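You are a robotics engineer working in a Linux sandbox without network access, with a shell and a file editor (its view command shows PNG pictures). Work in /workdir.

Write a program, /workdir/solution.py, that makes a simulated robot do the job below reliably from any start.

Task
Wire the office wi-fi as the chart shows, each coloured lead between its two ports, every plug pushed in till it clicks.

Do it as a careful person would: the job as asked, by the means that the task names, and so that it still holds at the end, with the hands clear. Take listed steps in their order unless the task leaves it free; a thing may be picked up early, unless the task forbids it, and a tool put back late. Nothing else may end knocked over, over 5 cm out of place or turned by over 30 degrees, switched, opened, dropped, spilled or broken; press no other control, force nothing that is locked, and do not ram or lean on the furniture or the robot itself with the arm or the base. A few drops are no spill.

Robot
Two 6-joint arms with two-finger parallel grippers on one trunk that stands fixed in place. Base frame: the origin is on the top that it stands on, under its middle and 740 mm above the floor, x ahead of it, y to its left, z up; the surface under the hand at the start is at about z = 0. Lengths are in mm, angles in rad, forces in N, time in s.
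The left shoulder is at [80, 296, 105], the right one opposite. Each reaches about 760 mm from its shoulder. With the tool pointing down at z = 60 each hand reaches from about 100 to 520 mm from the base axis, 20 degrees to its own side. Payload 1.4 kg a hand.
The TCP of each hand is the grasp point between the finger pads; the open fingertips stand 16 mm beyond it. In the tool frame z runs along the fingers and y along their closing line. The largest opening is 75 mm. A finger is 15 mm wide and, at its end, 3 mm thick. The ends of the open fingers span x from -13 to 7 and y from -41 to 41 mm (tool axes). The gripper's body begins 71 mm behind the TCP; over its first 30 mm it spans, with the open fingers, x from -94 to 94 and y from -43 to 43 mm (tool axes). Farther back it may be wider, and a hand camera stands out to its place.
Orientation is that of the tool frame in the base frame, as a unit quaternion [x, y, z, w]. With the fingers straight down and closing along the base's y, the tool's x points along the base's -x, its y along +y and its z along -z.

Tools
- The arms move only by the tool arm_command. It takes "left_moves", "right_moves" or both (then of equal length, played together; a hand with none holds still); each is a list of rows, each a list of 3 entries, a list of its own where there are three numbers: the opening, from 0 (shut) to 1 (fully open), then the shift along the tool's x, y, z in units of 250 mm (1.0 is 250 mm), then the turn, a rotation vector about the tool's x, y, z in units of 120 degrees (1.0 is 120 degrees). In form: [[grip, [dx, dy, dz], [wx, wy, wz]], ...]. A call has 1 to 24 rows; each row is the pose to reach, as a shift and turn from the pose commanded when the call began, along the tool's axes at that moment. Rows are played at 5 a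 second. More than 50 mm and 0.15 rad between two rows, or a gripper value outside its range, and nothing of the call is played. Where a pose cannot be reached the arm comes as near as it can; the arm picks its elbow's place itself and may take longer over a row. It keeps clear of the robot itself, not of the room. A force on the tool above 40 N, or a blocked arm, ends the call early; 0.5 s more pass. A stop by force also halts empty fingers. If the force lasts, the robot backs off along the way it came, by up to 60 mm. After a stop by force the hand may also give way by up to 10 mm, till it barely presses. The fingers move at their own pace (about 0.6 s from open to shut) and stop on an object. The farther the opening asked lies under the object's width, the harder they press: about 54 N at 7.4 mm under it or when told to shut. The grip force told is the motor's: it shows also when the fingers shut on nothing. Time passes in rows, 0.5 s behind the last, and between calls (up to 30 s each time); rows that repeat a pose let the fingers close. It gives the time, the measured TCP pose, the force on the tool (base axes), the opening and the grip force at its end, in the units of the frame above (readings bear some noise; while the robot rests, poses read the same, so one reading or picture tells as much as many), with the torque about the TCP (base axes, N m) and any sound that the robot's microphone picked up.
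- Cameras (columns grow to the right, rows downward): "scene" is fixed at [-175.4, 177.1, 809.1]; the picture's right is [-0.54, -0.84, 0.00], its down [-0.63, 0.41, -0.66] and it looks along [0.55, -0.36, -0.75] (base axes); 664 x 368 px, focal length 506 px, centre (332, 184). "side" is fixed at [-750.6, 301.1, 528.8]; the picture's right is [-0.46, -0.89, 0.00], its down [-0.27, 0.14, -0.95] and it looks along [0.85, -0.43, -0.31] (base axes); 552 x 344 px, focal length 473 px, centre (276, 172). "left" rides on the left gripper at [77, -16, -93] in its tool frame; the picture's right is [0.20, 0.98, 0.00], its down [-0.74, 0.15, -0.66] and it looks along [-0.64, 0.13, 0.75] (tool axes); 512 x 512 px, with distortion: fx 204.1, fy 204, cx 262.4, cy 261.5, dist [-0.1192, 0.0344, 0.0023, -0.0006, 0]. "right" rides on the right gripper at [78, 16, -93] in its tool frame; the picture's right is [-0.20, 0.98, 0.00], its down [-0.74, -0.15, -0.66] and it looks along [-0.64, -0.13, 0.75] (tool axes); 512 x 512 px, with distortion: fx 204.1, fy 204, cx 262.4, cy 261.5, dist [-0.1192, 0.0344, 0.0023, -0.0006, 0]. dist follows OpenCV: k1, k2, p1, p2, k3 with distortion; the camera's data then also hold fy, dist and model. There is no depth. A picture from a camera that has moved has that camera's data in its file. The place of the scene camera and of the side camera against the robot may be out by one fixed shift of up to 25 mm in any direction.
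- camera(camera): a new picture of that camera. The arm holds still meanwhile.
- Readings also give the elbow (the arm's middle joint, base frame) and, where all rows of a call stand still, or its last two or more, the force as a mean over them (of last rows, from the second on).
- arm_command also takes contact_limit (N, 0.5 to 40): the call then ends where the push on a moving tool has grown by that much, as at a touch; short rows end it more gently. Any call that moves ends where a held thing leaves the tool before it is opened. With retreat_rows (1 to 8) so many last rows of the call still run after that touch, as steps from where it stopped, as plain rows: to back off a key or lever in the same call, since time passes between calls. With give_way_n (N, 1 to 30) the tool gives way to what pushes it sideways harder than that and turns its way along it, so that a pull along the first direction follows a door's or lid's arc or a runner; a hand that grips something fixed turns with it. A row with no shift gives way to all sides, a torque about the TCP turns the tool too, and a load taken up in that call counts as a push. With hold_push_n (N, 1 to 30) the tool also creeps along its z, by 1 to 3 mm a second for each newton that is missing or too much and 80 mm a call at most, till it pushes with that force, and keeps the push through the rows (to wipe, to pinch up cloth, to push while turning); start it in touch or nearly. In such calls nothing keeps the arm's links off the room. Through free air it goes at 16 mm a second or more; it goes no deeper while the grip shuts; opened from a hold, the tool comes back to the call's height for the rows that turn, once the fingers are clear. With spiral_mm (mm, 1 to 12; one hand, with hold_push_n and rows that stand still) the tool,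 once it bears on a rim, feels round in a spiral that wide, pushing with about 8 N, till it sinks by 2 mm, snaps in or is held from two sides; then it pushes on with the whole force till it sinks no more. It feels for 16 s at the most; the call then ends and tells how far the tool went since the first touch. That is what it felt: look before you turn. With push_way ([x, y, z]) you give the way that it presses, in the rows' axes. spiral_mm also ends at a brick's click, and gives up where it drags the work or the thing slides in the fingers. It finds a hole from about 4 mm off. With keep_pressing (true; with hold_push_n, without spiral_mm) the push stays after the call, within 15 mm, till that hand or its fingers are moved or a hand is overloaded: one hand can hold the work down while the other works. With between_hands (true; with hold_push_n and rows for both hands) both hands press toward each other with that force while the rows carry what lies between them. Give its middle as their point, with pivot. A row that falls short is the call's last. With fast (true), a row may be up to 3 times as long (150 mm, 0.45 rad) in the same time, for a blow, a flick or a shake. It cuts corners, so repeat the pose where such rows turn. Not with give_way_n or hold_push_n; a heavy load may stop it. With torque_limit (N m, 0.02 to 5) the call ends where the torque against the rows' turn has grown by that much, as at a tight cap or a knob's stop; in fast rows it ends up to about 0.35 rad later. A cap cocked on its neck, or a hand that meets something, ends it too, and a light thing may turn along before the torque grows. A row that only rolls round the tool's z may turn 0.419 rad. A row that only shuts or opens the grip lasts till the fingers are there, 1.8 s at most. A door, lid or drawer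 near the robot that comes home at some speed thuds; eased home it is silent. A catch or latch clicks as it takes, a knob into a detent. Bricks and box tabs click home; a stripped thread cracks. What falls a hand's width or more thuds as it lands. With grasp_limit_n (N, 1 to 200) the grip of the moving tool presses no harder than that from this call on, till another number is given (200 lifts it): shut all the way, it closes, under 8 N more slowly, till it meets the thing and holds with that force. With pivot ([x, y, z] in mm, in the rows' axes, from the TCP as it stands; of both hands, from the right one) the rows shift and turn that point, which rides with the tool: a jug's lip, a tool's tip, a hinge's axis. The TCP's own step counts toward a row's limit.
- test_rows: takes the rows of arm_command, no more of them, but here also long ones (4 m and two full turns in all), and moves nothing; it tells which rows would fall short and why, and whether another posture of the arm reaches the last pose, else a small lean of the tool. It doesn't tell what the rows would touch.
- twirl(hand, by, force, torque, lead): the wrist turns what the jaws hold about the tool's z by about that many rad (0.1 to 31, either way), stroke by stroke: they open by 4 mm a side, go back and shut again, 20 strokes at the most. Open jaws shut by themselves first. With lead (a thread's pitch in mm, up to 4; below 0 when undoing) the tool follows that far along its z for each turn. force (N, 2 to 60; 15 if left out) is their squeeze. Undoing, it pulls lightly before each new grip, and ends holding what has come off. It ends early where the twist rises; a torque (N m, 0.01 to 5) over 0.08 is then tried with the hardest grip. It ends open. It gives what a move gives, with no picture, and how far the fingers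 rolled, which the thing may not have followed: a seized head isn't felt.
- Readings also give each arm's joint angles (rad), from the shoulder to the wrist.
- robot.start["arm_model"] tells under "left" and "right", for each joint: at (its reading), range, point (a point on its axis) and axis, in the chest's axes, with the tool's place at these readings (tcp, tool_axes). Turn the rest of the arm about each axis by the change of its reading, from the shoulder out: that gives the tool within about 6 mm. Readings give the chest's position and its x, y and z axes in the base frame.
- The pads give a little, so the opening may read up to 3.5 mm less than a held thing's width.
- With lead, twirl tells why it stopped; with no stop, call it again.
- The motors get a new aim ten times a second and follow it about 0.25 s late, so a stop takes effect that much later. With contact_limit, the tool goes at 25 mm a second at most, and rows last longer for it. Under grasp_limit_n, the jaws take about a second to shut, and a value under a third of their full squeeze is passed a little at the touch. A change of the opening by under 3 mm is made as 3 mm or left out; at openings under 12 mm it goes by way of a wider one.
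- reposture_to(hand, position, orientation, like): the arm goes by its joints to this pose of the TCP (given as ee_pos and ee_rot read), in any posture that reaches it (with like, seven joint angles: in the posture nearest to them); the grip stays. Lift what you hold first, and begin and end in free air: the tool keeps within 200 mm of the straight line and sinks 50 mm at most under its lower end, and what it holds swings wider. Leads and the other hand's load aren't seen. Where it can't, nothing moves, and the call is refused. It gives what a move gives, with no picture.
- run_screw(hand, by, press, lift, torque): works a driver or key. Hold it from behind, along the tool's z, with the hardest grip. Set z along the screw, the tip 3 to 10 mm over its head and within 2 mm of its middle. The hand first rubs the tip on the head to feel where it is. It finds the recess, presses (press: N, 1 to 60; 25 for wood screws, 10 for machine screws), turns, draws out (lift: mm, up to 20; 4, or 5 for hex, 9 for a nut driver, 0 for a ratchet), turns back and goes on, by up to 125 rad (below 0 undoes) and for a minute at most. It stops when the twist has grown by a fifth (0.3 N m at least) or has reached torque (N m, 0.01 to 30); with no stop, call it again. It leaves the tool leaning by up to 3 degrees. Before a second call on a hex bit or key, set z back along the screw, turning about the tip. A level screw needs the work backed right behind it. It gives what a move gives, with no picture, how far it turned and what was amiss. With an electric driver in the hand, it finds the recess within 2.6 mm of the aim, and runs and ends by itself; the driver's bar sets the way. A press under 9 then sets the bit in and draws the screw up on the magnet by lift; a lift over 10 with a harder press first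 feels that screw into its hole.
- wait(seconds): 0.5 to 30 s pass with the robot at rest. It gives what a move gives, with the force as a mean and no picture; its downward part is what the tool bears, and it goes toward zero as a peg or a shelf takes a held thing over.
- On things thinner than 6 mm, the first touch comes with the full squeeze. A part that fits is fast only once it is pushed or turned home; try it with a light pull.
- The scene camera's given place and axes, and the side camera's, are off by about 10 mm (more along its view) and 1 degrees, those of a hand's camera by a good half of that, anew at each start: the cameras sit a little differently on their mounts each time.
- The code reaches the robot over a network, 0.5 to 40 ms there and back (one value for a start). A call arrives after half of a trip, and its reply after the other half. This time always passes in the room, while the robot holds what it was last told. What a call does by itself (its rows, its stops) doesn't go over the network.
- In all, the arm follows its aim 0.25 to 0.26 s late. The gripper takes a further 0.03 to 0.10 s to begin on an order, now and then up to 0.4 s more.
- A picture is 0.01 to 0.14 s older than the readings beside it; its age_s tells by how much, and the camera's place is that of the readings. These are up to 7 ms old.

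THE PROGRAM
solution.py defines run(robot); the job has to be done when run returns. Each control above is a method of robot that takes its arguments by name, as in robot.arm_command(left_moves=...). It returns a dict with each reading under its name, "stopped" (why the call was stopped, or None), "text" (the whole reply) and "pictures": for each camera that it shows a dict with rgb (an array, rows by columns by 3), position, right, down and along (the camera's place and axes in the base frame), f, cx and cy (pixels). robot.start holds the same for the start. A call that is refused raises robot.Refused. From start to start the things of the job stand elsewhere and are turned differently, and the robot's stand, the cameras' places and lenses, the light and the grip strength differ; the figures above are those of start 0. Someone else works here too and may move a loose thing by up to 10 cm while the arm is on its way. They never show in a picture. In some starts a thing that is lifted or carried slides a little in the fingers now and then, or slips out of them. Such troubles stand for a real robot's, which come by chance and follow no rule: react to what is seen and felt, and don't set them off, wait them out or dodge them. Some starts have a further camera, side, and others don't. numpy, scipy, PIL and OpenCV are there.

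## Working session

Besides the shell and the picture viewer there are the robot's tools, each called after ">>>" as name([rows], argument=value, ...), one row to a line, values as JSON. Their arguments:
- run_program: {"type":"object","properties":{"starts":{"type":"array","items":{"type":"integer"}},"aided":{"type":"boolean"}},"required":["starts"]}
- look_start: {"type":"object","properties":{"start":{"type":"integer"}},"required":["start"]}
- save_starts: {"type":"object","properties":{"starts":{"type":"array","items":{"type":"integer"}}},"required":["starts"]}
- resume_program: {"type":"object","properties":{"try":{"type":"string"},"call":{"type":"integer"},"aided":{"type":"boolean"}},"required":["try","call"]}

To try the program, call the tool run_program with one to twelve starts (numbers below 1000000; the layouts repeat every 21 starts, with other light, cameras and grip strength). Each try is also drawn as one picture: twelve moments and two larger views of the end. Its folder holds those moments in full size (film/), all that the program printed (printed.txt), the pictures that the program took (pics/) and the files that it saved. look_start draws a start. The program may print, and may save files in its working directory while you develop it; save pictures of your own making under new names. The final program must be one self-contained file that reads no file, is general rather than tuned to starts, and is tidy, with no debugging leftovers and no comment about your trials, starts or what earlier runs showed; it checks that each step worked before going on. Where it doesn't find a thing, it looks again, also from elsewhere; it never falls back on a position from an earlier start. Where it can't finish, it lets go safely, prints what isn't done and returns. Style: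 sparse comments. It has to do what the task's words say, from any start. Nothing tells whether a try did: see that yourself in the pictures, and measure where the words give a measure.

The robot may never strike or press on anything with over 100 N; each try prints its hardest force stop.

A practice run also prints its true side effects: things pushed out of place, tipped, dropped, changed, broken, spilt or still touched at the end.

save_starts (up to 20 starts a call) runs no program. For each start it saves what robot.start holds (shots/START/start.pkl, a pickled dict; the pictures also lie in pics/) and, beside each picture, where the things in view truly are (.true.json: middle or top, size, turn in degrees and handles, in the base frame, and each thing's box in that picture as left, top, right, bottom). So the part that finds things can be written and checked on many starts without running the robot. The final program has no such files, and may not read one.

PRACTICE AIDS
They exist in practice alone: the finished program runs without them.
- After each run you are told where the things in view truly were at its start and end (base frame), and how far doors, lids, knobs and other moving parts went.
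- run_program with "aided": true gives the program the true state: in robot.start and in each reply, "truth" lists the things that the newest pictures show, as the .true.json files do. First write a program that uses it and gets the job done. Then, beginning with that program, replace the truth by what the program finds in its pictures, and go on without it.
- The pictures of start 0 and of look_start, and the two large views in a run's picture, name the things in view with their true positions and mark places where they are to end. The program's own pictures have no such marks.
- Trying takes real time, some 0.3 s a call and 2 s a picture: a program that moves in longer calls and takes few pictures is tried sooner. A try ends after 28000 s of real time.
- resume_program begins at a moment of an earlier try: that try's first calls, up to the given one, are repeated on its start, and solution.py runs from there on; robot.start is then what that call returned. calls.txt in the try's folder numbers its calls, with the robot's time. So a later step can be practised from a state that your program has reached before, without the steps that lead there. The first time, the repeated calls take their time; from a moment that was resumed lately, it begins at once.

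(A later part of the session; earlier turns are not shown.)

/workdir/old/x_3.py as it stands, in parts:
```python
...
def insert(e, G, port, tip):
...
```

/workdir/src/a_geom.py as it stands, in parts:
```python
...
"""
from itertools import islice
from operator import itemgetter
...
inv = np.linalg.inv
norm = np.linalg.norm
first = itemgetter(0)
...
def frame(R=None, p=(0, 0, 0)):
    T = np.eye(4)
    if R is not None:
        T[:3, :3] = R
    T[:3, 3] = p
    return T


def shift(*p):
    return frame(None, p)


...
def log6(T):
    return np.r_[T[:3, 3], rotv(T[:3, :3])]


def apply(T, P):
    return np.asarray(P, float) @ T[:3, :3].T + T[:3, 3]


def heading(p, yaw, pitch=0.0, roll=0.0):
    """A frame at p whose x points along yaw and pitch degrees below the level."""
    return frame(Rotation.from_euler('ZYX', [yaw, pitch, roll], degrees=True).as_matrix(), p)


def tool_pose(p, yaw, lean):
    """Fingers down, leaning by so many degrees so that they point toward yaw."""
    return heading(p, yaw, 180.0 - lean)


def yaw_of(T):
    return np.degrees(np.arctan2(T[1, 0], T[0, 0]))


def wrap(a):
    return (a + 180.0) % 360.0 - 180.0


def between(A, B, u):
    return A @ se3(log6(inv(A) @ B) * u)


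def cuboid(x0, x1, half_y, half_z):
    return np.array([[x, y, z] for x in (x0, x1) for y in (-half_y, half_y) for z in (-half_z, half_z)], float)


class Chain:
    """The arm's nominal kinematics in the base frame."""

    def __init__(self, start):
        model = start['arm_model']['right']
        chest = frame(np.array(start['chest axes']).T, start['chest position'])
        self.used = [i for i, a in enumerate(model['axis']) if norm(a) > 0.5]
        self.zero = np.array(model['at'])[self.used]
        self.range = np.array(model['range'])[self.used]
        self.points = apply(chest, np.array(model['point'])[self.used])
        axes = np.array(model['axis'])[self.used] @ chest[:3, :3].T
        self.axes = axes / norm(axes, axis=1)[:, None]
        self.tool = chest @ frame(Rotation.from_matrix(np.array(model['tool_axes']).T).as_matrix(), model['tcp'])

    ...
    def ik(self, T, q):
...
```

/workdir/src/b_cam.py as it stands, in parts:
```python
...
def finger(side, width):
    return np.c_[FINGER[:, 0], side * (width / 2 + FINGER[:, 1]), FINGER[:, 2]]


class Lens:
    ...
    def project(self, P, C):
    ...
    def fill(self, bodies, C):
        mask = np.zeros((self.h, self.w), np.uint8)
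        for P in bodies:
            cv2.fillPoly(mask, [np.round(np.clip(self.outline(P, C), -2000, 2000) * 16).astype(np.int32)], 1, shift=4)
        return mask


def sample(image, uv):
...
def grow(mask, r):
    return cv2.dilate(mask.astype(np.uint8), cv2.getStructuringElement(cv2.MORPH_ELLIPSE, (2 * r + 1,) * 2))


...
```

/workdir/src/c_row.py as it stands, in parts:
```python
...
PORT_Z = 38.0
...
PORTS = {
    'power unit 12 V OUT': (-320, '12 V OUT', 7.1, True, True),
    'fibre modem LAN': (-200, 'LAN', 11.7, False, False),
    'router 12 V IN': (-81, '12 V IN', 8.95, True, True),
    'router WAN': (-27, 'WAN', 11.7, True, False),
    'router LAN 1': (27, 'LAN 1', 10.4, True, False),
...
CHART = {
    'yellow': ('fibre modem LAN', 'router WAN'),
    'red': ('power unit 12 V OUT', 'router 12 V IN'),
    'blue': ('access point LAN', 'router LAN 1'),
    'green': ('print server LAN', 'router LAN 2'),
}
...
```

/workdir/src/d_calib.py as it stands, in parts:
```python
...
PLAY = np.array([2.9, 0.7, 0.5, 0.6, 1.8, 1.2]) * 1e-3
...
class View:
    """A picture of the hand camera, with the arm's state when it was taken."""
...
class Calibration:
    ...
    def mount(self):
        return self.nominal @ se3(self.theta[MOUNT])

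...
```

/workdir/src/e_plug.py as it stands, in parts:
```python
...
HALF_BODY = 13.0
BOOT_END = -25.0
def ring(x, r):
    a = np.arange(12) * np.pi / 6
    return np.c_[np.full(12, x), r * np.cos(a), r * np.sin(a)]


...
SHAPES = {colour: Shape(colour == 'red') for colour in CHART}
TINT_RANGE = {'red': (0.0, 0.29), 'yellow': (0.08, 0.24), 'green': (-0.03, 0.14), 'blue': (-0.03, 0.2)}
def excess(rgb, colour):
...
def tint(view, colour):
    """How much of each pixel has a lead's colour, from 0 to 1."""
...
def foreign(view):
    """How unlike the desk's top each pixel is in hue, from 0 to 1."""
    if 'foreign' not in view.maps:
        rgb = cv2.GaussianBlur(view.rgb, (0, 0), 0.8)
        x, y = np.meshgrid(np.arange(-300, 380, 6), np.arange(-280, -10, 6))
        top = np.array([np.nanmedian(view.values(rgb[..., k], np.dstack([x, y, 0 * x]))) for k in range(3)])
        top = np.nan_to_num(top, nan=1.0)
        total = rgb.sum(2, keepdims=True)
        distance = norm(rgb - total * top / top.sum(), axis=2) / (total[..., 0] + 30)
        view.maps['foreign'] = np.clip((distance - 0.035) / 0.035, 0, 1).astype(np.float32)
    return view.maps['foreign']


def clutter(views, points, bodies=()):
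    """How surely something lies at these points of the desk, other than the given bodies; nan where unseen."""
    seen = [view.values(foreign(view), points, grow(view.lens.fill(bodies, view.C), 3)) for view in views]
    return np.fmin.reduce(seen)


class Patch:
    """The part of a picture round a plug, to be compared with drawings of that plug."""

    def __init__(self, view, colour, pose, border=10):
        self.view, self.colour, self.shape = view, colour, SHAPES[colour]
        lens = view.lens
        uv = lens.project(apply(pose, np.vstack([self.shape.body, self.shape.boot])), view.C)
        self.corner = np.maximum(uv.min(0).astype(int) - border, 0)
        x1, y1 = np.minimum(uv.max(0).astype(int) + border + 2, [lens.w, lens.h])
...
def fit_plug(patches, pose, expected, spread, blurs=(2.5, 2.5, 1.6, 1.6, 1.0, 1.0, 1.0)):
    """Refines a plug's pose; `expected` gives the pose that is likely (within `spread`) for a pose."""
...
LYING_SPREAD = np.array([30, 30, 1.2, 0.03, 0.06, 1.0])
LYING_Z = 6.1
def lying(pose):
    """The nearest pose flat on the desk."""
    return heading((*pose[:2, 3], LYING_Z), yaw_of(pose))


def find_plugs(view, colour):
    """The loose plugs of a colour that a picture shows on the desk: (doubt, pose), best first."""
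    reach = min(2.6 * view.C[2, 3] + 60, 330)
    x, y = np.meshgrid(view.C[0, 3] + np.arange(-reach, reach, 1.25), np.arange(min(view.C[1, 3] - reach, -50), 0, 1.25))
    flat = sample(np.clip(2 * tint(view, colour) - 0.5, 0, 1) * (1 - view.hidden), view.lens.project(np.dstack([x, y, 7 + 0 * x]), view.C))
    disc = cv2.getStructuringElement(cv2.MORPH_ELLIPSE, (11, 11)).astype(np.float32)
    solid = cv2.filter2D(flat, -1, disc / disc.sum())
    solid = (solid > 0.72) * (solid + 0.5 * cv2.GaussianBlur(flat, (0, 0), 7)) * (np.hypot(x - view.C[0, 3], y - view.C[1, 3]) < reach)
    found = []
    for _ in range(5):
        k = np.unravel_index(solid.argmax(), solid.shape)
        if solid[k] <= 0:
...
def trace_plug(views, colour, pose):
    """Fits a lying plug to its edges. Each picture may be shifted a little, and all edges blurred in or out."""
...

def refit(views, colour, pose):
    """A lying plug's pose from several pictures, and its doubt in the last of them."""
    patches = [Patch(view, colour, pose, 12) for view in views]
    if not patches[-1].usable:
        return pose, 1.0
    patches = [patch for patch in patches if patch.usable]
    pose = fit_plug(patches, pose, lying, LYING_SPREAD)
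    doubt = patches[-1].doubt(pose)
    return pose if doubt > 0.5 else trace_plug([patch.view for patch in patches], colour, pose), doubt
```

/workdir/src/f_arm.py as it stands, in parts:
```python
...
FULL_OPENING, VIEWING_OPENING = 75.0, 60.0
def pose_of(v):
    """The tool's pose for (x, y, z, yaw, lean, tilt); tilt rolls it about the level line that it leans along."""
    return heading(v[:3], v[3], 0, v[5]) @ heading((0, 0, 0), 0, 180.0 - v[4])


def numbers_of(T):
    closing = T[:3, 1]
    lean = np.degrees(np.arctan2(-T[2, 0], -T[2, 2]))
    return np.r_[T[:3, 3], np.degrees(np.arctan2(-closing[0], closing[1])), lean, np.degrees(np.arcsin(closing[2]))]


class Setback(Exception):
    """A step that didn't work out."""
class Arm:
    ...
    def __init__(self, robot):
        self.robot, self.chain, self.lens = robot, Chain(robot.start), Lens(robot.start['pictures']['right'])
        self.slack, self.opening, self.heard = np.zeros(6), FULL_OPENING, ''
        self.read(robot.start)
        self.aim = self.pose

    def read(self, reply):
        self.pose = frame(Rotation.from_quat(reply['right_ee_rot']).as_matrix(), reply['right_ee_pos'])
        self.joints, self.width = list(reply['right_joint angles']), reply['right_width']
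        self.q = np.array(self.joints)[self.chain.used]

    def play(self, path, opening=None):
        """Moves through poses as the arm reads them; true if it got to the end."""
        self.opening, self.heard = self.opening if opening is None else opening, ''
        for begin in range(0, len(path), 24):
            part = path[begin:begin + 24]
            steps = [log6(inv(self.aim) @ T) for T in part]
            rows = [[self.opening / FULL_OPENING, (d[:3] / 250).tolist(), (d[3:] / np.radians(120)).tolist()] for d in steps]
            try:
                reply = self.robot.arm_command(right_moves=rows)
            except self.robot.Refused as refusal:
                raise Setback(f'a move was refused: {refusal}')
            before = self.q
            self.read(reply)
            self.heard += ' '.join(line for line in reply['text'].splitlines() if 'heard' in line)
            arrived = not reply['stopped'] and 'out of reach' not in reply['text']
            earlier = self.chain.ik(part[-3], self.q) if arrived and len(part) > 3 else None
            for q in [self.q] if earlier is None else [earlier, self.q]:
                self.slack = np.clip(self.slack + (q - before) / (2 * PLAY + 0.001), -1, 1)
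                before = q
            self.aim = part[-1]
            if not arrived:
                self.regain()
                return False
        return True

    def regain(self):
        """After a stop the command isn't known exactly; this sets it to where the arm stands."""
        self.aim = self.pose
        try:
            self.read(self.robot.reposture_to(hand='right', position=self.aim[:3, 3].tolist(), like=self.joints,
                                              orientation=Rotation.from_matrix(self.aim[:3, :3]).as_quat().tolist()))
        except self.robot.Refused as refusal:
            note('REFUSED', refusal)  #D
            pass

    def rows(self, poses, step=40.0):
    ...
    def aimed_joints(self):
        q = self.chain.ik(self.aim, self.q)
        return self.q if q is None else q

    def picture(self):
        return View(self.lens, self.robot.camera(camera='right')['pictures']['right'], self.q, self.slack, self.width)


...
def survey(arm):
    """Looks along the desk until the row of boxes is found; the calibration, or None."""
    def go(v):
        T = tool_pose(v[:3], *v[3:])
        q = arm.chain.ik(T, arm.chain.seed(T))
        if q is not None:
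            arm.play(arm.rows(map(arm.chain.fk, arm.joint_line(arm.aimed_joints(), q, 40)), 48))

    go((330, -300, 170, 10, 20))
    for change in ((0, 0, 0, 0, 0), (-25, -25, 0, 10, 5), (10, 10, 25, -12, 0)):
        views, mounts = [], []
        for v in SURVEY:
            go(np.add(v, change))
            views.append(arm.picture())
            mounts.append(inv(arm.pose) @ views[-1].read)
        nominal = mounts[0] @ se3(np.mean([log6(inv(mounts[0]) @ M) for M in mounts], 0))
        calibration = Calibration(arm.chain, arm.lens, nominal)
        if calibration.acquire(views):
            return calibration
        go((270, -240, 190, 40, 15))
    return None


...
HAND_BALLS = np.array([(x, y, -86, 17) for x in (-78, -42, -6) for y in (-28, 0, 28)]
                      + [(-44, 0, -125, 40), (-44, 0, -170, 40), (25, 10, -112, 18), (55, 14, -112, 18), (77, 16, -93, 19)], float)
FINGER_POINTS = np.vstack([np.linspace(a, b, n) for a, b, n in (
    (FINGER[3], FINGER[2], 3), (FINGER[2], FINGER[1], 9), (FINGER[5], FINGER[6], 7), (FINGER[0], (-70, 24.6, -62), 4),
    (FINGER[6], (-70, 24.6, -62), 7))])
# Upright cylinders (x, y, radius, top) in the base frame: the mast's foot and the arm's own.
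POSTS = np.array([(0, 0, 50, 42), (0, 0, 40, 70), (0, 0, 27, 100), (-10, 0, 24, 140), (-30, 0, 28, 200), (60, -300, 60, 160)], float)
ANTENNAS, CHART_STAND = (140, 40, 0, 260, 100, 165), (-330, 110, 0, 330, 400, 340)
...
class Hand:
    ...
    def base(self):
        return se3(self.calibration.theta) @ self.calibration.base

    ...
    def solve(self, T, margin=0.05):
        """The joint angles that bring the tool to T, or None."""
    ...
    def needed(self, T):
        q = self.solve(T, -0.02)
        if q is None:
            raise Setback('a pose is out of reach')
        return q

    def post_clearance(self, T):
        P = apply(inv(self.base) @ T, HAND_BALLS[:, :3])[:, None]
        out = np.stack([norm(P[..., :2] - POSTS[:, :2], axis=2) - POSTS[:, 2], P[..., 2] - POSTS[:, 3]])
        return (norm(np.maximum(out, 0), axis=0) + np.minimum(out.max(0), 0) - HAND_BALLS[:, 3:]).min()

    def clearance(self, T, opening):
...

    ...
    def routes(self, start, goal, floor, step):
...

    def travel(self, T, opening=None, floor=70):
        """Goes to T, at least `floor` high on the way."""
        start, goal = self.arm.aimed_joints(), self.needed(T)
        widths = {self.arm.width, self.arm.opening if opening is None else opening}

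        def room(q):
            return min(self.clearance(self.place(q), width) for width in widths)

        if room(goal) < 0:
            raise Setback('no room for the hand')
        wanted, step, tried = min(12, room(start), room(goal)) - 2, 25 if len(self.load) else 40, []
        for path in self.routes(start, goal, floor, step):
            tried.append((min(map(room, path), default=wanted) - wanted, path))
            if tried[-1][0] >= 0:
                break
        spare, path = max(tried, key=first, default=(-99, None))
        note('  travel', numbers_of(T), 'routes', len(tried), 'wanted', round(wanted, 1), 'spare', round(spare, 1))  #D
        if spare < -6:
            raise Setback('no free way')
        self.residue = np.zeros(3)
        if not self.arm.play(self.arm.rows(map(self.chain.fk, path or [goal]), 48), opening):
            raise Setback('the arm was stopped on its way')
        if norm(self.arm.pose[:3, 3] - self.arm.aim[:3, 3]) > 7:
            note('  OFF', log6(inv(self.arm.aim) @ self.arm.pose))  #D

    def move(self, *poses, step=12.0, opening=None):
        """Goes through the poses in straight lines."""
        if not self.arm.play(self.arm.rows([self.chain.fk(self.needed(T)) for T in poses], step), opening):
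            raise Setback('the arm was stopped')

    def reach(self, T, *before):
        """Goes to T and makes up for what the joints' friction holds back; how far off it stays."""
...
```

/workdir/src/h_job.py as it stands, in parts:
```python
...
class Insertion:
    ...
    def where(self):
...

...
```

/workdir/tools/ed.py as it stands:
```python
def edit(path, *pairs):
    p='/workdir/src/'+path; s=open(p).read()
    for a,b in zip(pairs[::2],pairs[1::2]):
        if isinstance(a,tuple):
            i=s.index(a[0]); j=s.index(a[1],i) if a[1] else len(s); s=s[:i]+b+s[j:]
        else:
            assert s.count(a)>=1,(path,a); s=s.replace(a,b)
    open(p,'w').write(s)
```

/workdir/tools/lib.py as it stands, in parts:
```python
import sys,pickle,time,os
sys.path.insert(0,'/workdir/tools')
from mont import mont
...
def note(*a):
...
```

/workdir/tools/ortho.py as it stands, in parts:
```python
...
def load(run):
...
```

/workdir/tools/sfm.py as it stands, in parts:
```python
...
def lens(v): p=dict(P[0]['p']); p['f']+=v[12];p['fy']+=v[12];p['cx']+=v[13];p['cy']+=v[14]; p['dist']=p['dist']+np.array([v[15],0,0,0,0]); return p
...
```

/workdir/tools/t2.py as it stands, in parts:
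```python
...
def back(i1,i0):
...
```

```bash
cd /workdir; cp -r src src_v1; cd tools; cat > /tmp/e1.py <<'EOF'
import sys; sys.path.insert(0,'/workdir/tools')
from ed import edit
edit('a_geom.py',
 ("def between(", "def cuboid("), "",
 "        self.range = np.array(model['range'])[self.used]\n",
 "        self.range = np.array(model['range'])[self.used]\n        self.range[2, 1] = min(self.range[2, 1], TIGHTEST_ELBOW)\n",
 "class Chain:", "# Folded further, the arm meets its own base.\nTIGHTEST_ELBOW = 2.6\n\n\nclass Chain:")
edit('f_arm.py',
 "self.slack, self.opening, self.heard = np.zeros(6), FULL_OPENING, ''",
 "self.slack, self.opening, self.heard = np.zeros(6), FULL_OPENING, []",
 ("    def read(self, reply):", "    def regain("),
'''    def read(self, reply):
        self.pose = frame(Rotation.from_quat(reply['right_ee_rot']).as_matrix(), reply['right_ee_pos'])
        self.joints, self.width = list(reply['right_joint angles']), reply['right_width']
        self.q = np.array(self.joints)[self.chain.used]
        self.listen(reply)

    def listen(self, reply):
        self.heard += [line for line in reply.get('text', '').splitlines() if line.startswith('heard')]

    def has_heard(self, *sounds):
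        """Whether one of these sounds came since that was last asked."""
        matches = [line for line in self.heard if any(sound in line for sound in sounds)]
        for sound in sounds:
            self.heard = [line.replace(sound, '') for line in self.heard]
        return bool(matches)

    def play(self, path, opening=None, since=0):
        """Moves through poses as the arm reads them, with the new opening from that row on; true if it got to the end."""
        openings = [self.opening if opening is None or k < since else opening for k in range(len(path))]
        for begin in range(0, len(path), 24):
            part = path[begin:begin + 24]
            steps = [log6(inv(self.aim) @ T) for T in part]
            rows = [[width / FULL_OPENING, (d[:3] / 250).tolist(), (d[3:] / np.radians(120)).tolist()]
                    for width, d in zip(openings[begin:], steps)]
            try:
                reply = self.robot.arm_command(right_moves=rows)
            except self.robot.Refused as refusal:
                raise Setback(f'a move was refused: {refusal}') from refusal
            before = self.q
            self.read(reply)
            arrived = not reply['stopped'] and 'out of reach' not in reply['text']
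            earlier = self.chain.ik(part[-3], self.q) if arrived and len(part) > 3 else None
            for q in [self.q] if earlier is None else [earlier, self.q]:
                self.slack = np.clip(self.slack + (q - before) / (2 * PLAY + 0.001), -1, 1)
                before = q
            self.aim, self.opening = part[-1], openings[begin + len(part) - 1 if arrived else begin]
            if not arrived:
                self.regain()
                return False
        return True

''',
 '''"""After a stop the command isn't known exactly; this sets it to where the arm stands."""''',
 '''"""At first and after a stop the command isn't known exactly; this sets it to where the arm stands."""''',
 "        return View(self.lens, self.robot.camera(camera='right')['pictures']['right'], self.q, self.slack, self.width)",
 "        reply = self.robot.camera(camera='right')\n        self.listen(reply)\n        return View(self.lens, reply['pictures']['right'], self.q, self.slack, self.width)",
 "    go((330, -300, 170, 10, 20))\n", "    go((330, -300, 170, 10, 20))\n    arm.regain()\n",
 ("FINGER_POINTS = ", "# Upright"),
'''FINGER_POINTS = np.array([(x, y, 16.5 - up) for up in np.arange(0, 79, 6.0) for thick in [min(3.2 + 0.323 * up, 25)]
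                          for x, y in [(x, thick) for x in np.linspace(-7 - 0.93 * up, 6 + up / 40, 2 + int(up / 7))]
                          + [(-7 - 0.93 * up, y) for y in np.arange(0, thick, 7)]])
''',
 "(60, -300, 60, 160)", "(60, -300, 64, 160)",
 "        return (norm(np.maximum(out, 0), axis=0) + np.minimum(out.max(0), 0) - HAND_BALLS[:, 3:]).min()",
 "        own = norm(apply(inv(self.base), T[:3, 3])[:2] - POSTS[-1, :2]) - 2 * POSTS[-1, 2]\n"
 "        return min(own, (norm(np.maximum(out, 0), axis=0) + np.minimum(out.max(0), 0) - HAND_BALLS[:, 3:]).min())",
 ("    def travel(", "    def move("),
'''    def travel(self, T, opening=None, floor=70):
        """Goes to T, at least `floor` high on the way; the fingers close at its start or open at its end."""
        start, goal = self.arm.aimed_joints(), self.needed(T)
        width = self.arm.width if opening is None else min(opening, self.arm.width)

        def room(q):
            return self.clearance(self.place(q), width)

        if room(goal) < 0:
            raise Setback('no room for the hand')
        wanted, step, tried = min(12, room(start), room(goal)) - 2, 25 if self.arm.opening == 0 else 40, []
        for path in self.routes(start, goal, floor, step):
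            tried.append((min(map(room, path), default=wanted) - wanted, path))
            if tried[-1][0] >= 0:
                break
        spare, path = max(tried, key=first, default=(-99, None))
        note('  travel', numbers_of(T), 'routes', len(tried), 'wanted', round(wanted, 1), 'spare', round(spare, 1))  #D
        if spare < -6:
            raise Setback('no free way')
        self.residue = np.zeros(3)
        path = self.arm.rows(map(self.chain.fk, path or [goal]), 48)
        if opening is not None and opening > width + 2:
            arrived = self.arm.play(path + path[-1:], opening, len(path) - 1)
        else:
            arrived = self.arm.play(path, opening)
        if not arrived:
            raise Setback('the arm was stopped on its way')
        if norm(self.arm.pose[:3, 3] - self.arm.aim[:3, 3]) > 7:  #D
            note('  OFF', log6(inv(self.arm.aim) @ self.arm.pose))  #D

''')
edit('e_plug.py',
 ("        top = np.array([np.nanmedian", "        total = rgb.sum(2, keepdims"),
'''        seen = np.stack([view.values(rgb[..., k], np.dstack([x, y, 0 * x])).ravel() for k in range(3)], 1)
        seen = seen[np.isfinite(seen[:, 0])]
        top = np.median(seen, axis=0) + 1e-3 if len(seen) else np.ones(3)
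''',
 ("def clutter(", "class Patch:"),
'''def outline_bodies(colour, P):
    shape = SHAPES[colour]
    return [apply(P, part) for part in (shape.body, shape.boot, shape.nose)]


class Surround:
    """How surely something other than a plug itself lies on, or hangs over, each place of the desk round it."""
    RES, HALF, LEVEL = 1.25, 220, 3.0

    def __init__(self, views, colour, P):
        self.corner = P[:2, 3] - self.HALF
        self.x, self.y = np.meshgrid(*(self.corner[:, None] + np.arange(0, 2 * self.HALF, self.RES)))
        points = np.dstack([self.x, self.y, self.LEVEL + 0 * self.x])
        own = outline_bodies(colour, P) + [apply(P, np.vstack([ring(BOOT_END, 2), ring(BOOT_END - 8, 2)]))]
        masks = [grow(view.lens.fill(own, view.C), 3) for view in views]
        self.map = np.fmin.reduce([view.values(foreign(view), points, mask) for view, mask in zip(views, masks)]).astype(np.float32)
        if len(views) > 1:
            leads = [np.nan_to_num(view.values(np.max([tint(view, c) for c in CHART], 0), points, mask)) for view, mask in zip(views, masks)]
            lies = cv2.dilate(np.min(leads, 0), np.ones((3, 3)))
            for z in range(9, 40, 6):
                layer = np.min([self.raised(np.maximum(lead - lies, 0), view.C[:3, 3], z) for view, lead in zip(views, leads)], 0)
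                self.map = np.where(layer > 0.3, np.fmax(self.map, layer * (1 - z / 80)), self.map).astype(np.float32)
        self.soft = cv2.GaussianBlur(np.nan_to_num(self.map), (0, 0), 1.0 / self.RES)

    def raised(self, image, eye, z):
        """A map of the desk's level, redrawn as if what it shows were z high."""
        k = (eye[2] - self.LEVEL) / (eye[2] - z)
        warp = np.c_[k * np.eye(2), (1 - k) * (eye[:2] - self.corner) / self.RES]
        return cv2.warpAffine(image, warp, image.shape[::-1], flags=cv2.INTER_LINEAR | cv2.WARP_INVERSE_MAP)

    def at(self, image, points):
        return sample(image, (points[..., :2] - self.corner) / self.RES)

    def crowding(self, points):
        values = self.at(self.soft, points)
        return max(values.max() - 0.15, 0) + 1.5 * values.mean()


def follow_cord(views, colour, P):
    """Frames along the cord behind a lying plug, by their distance along it, as far as it shows on the desk."""
    at, places, gaps, turns = lying(P) @ shift(BOOT_END, 0, 3 - LYING_Z), {}, 0, np.arange(-30, 31, 3)
    for station in np.arange(BOOT_END - 8, -150, -8):
        points = np.array([apply(at @ heading((0, 0, 0), turn), [(-d, 0, 0) for d in (4, 7, 10, 13, 16)]) for turn in turns])
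        seen = np.fmin.reduce([view.values(tint(view, colour), points) for view in views])
        scores = cv2.GaussianBlur(np.nan_to_num(seen, nan=0.3).mean(1, keepdims=True), (1, 5), 0)[:, 0] - np.abs(turns) / 200
        gaps = 0 if scores.max() > 0.35 else gaps + 1
        if gaps > 2:
            break
        at = at @ heading((0, 0, 0), 0 if gaps else turns[scores.argmax()]) @ shift(-8, 0, 0)
        if not gaps:
            places[station] = at
    return places


''',
 "np.arange(min(view.C[1, 3] - reach, -50), 0, 1.25))", "np.arange(min(view.C[1, 3] - reach, -50), 70, 1.25))",
 ("def refit(", None),
'''def refit(views, colour, pose):
    """A lying plug's pose from several pictures, and its doubt in each of them; nan where it can't be seen."""
    patches = [Patch(view, colour, pose, 12) for view in views]
    usable = [patch for patch in patches if patch.usable]
    if usable:
        pose = fit_plug(usable, pose, lying, LYING_SPREAD * [1, 1, len(usable), 1, len(usable), 1])
    doubts = np.array([patch.doubt(pose) if patch.usable else np.nan for patch in patches])
    sharp = [view for view, doubt in zip(views, doubts) if doubt < 0.5]
    return trace_plug(sharp, colour, pose) if sharp else pose, doubts


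def confirm_plugs(views, colour, sightings):
    """Those of the sighted plugs that the pictures agree on, best first."""
    tried, fits = [], []
    for P in sightings:
        if all(norm(P[:2, 3] - Q[:2, 3]) > 5 or abs(wrap(yaw_of(P) - yaw_of(Q))) > 25 for Q in tried):
            tried.append(P)
            pose, doubts = refit(views, colour, P)
            doubts = np.nan_to_num(doubts, nan=0.3)
            fits.append(((doubts.min() + doubts.mean()) / 2, pose))
    plugs = []
    for doubt, P in sorted(fits, key=first):
        note('  confirm', round(float(doubt), 2), P[:3, 3], Rotation.from_matrix(P[:3, :3]).as_euler('ZYX', degrees=True))  #D
        if doubt < 0.28 and all(norm(P[:2, 3] - Q[:2, 3]) > 10 for Q in plugs):
            plugs.append(P)
    return plugs[:2]


def held_slip(view, colour, P):
    """How a plug has slid and swung between the pads, from its front, heel and ridge; in its own frame."""
    rgb, half, (none, full) = cv2.GaussianBlur(view.rgb, (0, 0), 0.8), SHAPES[colour].half_width, TINT_RANGE[colour]
    hue = np.maximum(excess(rgb, colour) / (rgb.sum(2) + 30) - 0.7 * max(none, 0), 0) / full
    light = np.log(rgb.max(2) + 10)
    rise, pitch = np.meshgrid(np.arange(-6, 6.1, 0.25), np.arange(-24, 24.1))
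    cos, sin = np.cos(np.radians(pitch))[..., None], np.sin(np.radians(pitch))[..., None]

    def line(image, x, across, z):
        points = np.stack(np.broadcast_arrays(x * cos + z * sin, across, z * cos - x * sin + rise[..., None]), -1)
        uv = view.lens.project(apply(P, points), view.C)
        return sample(image, uv.reshape(len(rise), -1, 2)).reshape(uv.shape[:-1]).mean(-1)

    def border(x, across, z):
        inner = np.min([line(hue, x, across, z - np.sign(z) * d) for d in (0.9, 2.2, 3.5)], 0)
        return np.maximum(inner - line(hue, x, across, z + np.sign(z) * 0.9), 0) / (inner + 0.15)

    middle, end = np.linspace(-3, 3, 5), HALF_BODY - 0.4
    front = border(end, middle, 6)
    heel = np.maximum(*(border(-end, side * (half - np.array([1.2, 1.8, 2.4])), -6) for side in (-1, 1)))
    ridge = np.tanh(2.5 * np.maximum(line(light, 0.4 - end, middle, 5.4) - line(light, 0.4 - end, middle, 7.2), 0))
    edges = front + heel + 0.7 * ridge
    k = np.unravel_index((edges - (rise / 12) ** 2 - (pitch / 46) ** 2).argmax(), rise.shape)
    size = (rise[k] + 0.3) ** 2 + (pitch[k] / 2.2) ** 2
    trust = (edges[k] > 1.0) * size / (size + 1)
    note('  slip', rise[k], pitch[k], 'edges', round(float(edges[k]), 2))  #D
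    return heading((0, 0, trust * (rise[k] + 0.3)), 0, trust * pitch[k])


def standing_out(view, colour, S):
    """How far a plug stands out from its seat: inf if there is none in the port, None if the picture doesn't tell."""
    patch = Patch(view, colour, S @ shift(-5, 0, 0), 22)
    if not patch.usable:
        return None
    mismatch, out = min((patch.mismatch(S @ shift(-out, y, z)), out) for out in range(-1, 13) for y in (-1, 0, 1) for z in (-1.5, 0))
    note('  standing out', colour, out, round(float(mismatch), 2))  #D
    return out if mismatch < 0.4 else np.inf
''')
EOF
python /tmp/e1.py
cat > ../src/g_grip.py <<'EOF'


# ---------------------------------------------------------------- choosing grips and places

TIP_HEIGHT = 1.7
HOVER = shift(0, 0, 32)
PORT_LEANS = (33, 38, 29)
# A laid plug lines up with so much of its cord, but for a share of the twist that it was given.
LEG, KEPT_TWIST = 160.0, 0.35


def seat(port, tilt=0.0):
    """The pose of a plug that is home in this port."""
    return heading((PORTS[port][0], -HALF_BODY, PORT_Z), 90, 0, tilt)


class Grip:
    """A way to take a lying plug, `station` along it or its cord; with a direct one it goes straight to its port."""

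    def __init__(self, station=-2, lean=0, turn=0, tilt=0, opening=24, aside=0, direct=False, place=None):
        self.station, self.lean, self.turn, self.tilt, self.opening, self.aside, self.direct = station, lean, turn, tilt, opening, aside, direct
        self.on_cord = place is not None
        self.place = place if self.on_cord else shift(station, 0, TIP_HEIGHT - LYING_Z)
        self.bearing = station, lean, turn, tilt

    @property
    def pose(self):
        """The tool in the plug's frame, with its lowest fingertip at the height of the grip's place."""
        G = pose_of((0, 0, 0, self.turn, self.lean, self.tilt))
        tips = apply(G, np.vstack([finger(side, self.opening)[4:6] for side in (-1, 1)]))
        return self.place @ shift(-tips[:, 0].mean(), self.aside - tips[:, 1].mean(), -tips[:, 2].min()) @ G

    def footprint(self):
        """Points of the desk, in the plug's frame, that the fingers come down on or sweep over."""
        x, y = np.meshgrid(np.arange(-9, 9.1, 1.5), np.arange(-self.opening / 2 - 4, self.opening / 2 + 4.1, 1.0))
        points = apply(heading((0, self.aside, 0), self.turn), np.c_[x.ravel(), y.ravel(), 0 * x.ravel()])
        return apply(self.place, points[np.abs(points[:, 1]) > (5.5 if self.on_cord else 3)])


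def plan_seat(hand, port, G):
    """The room left to the hand, and the plug's seat; a round plug is rolled to keep the hand off the mast."""
    options = []
    for tilt in (0, 15, 25, 35, 45) if PORTS[port][4] else (0,):
        S = seat(port, tilt)
        poses = [S @ shift(-back, 0, up) @ G for back, up in ((0, 0), (32, 0), (8, 30))]
        if all(hand.solve(T, 0.03) is not None for T in poses):
            options.append((min(10, *map(hand.post_clearance, poses)), S))
    return max(options, key=first, default=(-np.inf, None))


def port_leans(hand, port):
    """The leans of a grip with which the hand gets to this port."""
    rooms = [plan_seat(hand, port, Grip(lean=lean).pose)[0] for lean in PORT_LEANS]
    return [lean for lean, room in zip(PORT_LEANS, rooms) if room >= max(rooms) - 3]


def grip_options(leans, cord):
    """Grips with their cost: the square one on the body first, then those that only serve to lay the plug elsewhere."""
    jaws = [(28, 0, 0.0), (22, 0, 0.04), (22, 2, 0.08), (22, -2, 0.08), (18.5, 0, 0.12)]
    options = [(cost + abs(turn) / 80 + 0.02 * k + abs(tilt) / 40, Grip(-2, lean, turn, tilt, opening + abs(turn) / 2.2, aside, True))
               for k, lean in enumerate(leans) for turn in range(-24, 25, 8) for tilt in (0, -10, 10) for opening, aside, cost in jaws]
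    stations = [(0, 0.4, jaws, None), (19, 0.55, jaws, None), (-20, 0.6, jaws + [(15, 0, 0.15)], None)]
    stations += [(station, 0.62 - station / 400, [(22, 0, 0.0), (14, 0, 0.06)], place) for station, place in cord.items()]
    for station, effort, openings, place in stations:
        for turn, lean in ((180, -15), (180, 0), (180, 20), (0, 0), (0, -15), (0, 20), (0, 35)):
            options += [(effort + cost + abs(lean) / 800 + abs(tilt) / 60, Grip(station, lean, turn, tilt, opening, aside, place=place))
                        for tilt in (0, -10, 10, -20, 20) for opening, aside, cost in openings
                        if opening * abs(tilt) < (400 if place is None else 150)]
    return options


def choose_grip(hand, surround, P, options, penalty):
    """The cheapest grip that is in reach, with its cost; what lies where the fingers go adds to that."""
    P, crowding, costs, reachable = lying(P), {}, [], {}
    for cost, grip in options:
        key = grip.station, grip.turn % 180, grip.opening, grip.aside
        if key not in crowding:
            crowding[key] = surround.crowding(apply(P, grip.footprint()))
        costs.append((cost + crowding[key] + penalty(grip), grip))
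    for cost, grip in sorted(costs, key=first):
        T = P @ grip.pose
        if reachable.get(grip.bearing, True) and min(hand.clearance(T, grip.opening), hand.clearance(HOVER @ T, grip.opening)) > 3:
            reachable[grip.bearing] = hand.solve(T) is not None and hand.solve(HOVER @ T, 0.03) is not None
            if reachable[grip.bearing]:
                return cost, grip
    return np.inf, None


def choose_spot(hand, surround, P, G, lean, extra):
    """A free place to lay a held plug so that a direct grip reaches it once its cord has sprung back."""
    x, y, taken = surround.x, surround.y, np.nan_to_num(surround.map, nan=0.1)
    local = apply(inv(lying(P)), np.dstack([x, y, 0 * x]))
    taken[(local[..., 0] > -90) & (local[..., 0] < 30) & (np.abs(local[..., 1]) < 10)] = 0
    taken[(y > -32) | (y < -300) | (np.abs(x - 30) > 330)] = 1
    taken = cv2.GaussianBlur(taken, (0, 0), 9 / surround.RES)

    def covered(middles, yaws):
        ahead = np.c_[np.cos(np.radians(yaws)), np.sin(np.radians(yaws))]
        return sum(w * surround.at(taken, middles + ahead * d) for d, w in ((26, 0.7), (12, 1), (0, 1.5), (-15, 1))), ahead

    dx, dy, twist = (a.ravel() for a in np.meshgrid(np.arange(-150, 151, 15), np.arange(-150, 151, 15), np.arange(-75, 76, 15)))
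    spots = P[:2, 3] + np.c_[dx, dy]
    leg = spots - apply(lying(P), (-LEG, 0, 0))[:2]
    along, stretch, azimuth = np.degrees(np.arctan2(leg[:, 1], leg[:, 0])), norm(leg, axis=1) - LEG, hand.azimuth(spots)
    laid, rests = along + twist, along + KEPT_TWIST * twist
    crowding, ahead = covered(spots, laid)
    ends = spots + 0.4 * np.c_[ahead[:, 1], -ahead[:, 0]] * (laid - rests)[:, None]
    swing = wrap(rests - azimuth)
    costs = (crowding + 2 * covered(ends, rests)[0] + np.hypot(dx, dy) / 400 + np.maximum(-stretch, 0) / 80
             + np.abs(twist) / 400 + np.maximum(np.abs(swing) - 85, 0) / 30 + extra(spots))
    costs[np.abs(wrap(laid - azimuth + numbers_of(G)[3])) > 150] = np.inf
    direct = Grip(lean=lean).pose
    for k in np.argsort(costs)[:600]:
        Q = heading((*spots[k], LYING_Z), laid[k])
        later = heading((*ends[k], LYING_Z), azimuth[k] + np.clip(swing[k], -90, 90)) @ direct
        if (np.isfinite(costs[k]) and hand.fits(Q @ G, 26, 8) and hand.fits(HOVER @ Q @ G, 26, 8, 0.03)
                and hand.fits(later, 28, 8) and hand.fits(HOVER @ later, 28, 8)):
            note('  spot', spots[k], 'yaw', round(laid[k]), 'swing', round(swing[k]), 'rests', round(rests[k]), 'cost', round(costs[k], 2))  #D
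            return Q
    return None


def viewpoints(hand, spot, earlier=None):
    """Poses from which the camera looks down on a spot, best first; if there is an earlier view, from another side."""
    azimuth, options = hand.azimuth(spot), []
    for yaw, lean, z in product(azimuth + np.arange(-90, 91, 15), (0, 10, 20, 32), (75, 95, 120)):
        T = tool_pose((0, 0, z), yaw, lean)
        eye, axes = apply(T, hand.calibration.mount[:3, 3]), heading((0, 0, 0), yaw)[:3, :3]
        for ahead, aside in product((lean + 8, lean + 22), (-15, 15)):
            ray = axes @ [np.tan(np.radians(ahead)), np.tan(np.radians(aside)), -1]
            place = np.r_[spot - eye[2] * ray[:2], eye[2]]
            cost = eye[2] * norm(ray) / 110 + abs(ahead - 20) / 80 + abs(wrap(yaw - 90)) / 200 + abs(wrap(yaw - azimuth)) / 250
            cost += np.clip(place[1] + 15, 0, 40) / 20
            if earlier is not None:
                other = np.r_[spot, 0] - earlier.C[:3, 3]
                parallax = ray / norm(ray) - other / norm(other)
                cost += 2 * max(0.45 - abs(parallax[0]), 0) + 3 * max(0.45 - norm(parallax), 0) + norm(place - earlier.C[:3, 3]) / 600
            options.append((cost, shift(*(place - eye)) @ T))
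    return (T for _, T in sorted(options, key=first) if hand.fits(T, VIEWING_OPENING, 12))
EOF
sed -i 's/from itertools import islice/from itertools import islice, product/' ../src/a_geom.py; grep -n "heard" ../runs/011_start4/notes.txt | head -3; python - <<'EOF'
import pickle
LOG=pickle.load(open('/workdir/runs/011_start4/log.pkl','rb'))[0]
for n,k,r in LOG:
    if 'pop' in r['text']: print(n, repr(r['text'][-330:])); print([k for k in r])
print(repr([r['text'] for n,k,r in LOG if n=='camera'][0][-300:]))
EOF
```

```text
38:[28]         arm 24 t 51.0 w 12.8 heard: snap stopped in row 14 (right hand): the arm was blocked; the commanded pose is now the measured one
140:[84]         arm 16 t 168.2 w 11.2 heard: pop
356:[198]         arm 13 t 440.7 w 12.8 heard: snap
arm_command "_width: 11.2\nright_finger_force: 50.3\nright_joint angles: [1.18, -0.094, 0.0, 2.541, -0.215, 1.182, 0.824]\nright_elbow: [58.0, -305.0, 368.1]\nright joints allow a turn about the tool's z of: [1.222, -1.92]\nchest position: [0.1, 0.2, 104.8]\nchest axes: [[1.0, 0.0, 0.0], [0.0, 1.0, 0.0], [0.0, 0.0, 1.0]]\nheard: pop\nstops so far: 3"
['stopped', 'text', 'clock', 'left_ee_pos', 'left_ee_rot', 'left_force', 'left_torque', 'left_width', 'left_finger_force', 'left_joint angles', 'left_elbow', 'right_ee_pos', 'right_ee_rot', 'right_force', 'right_torque', 'right_width', 'right_finger_force', 'right_joint angles', 'right_elbow', "right joints allow a turn about the tool's z of", 'chest position', 'chest axes', 'heard', 'stops so far', 'truth']
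'taken'
```

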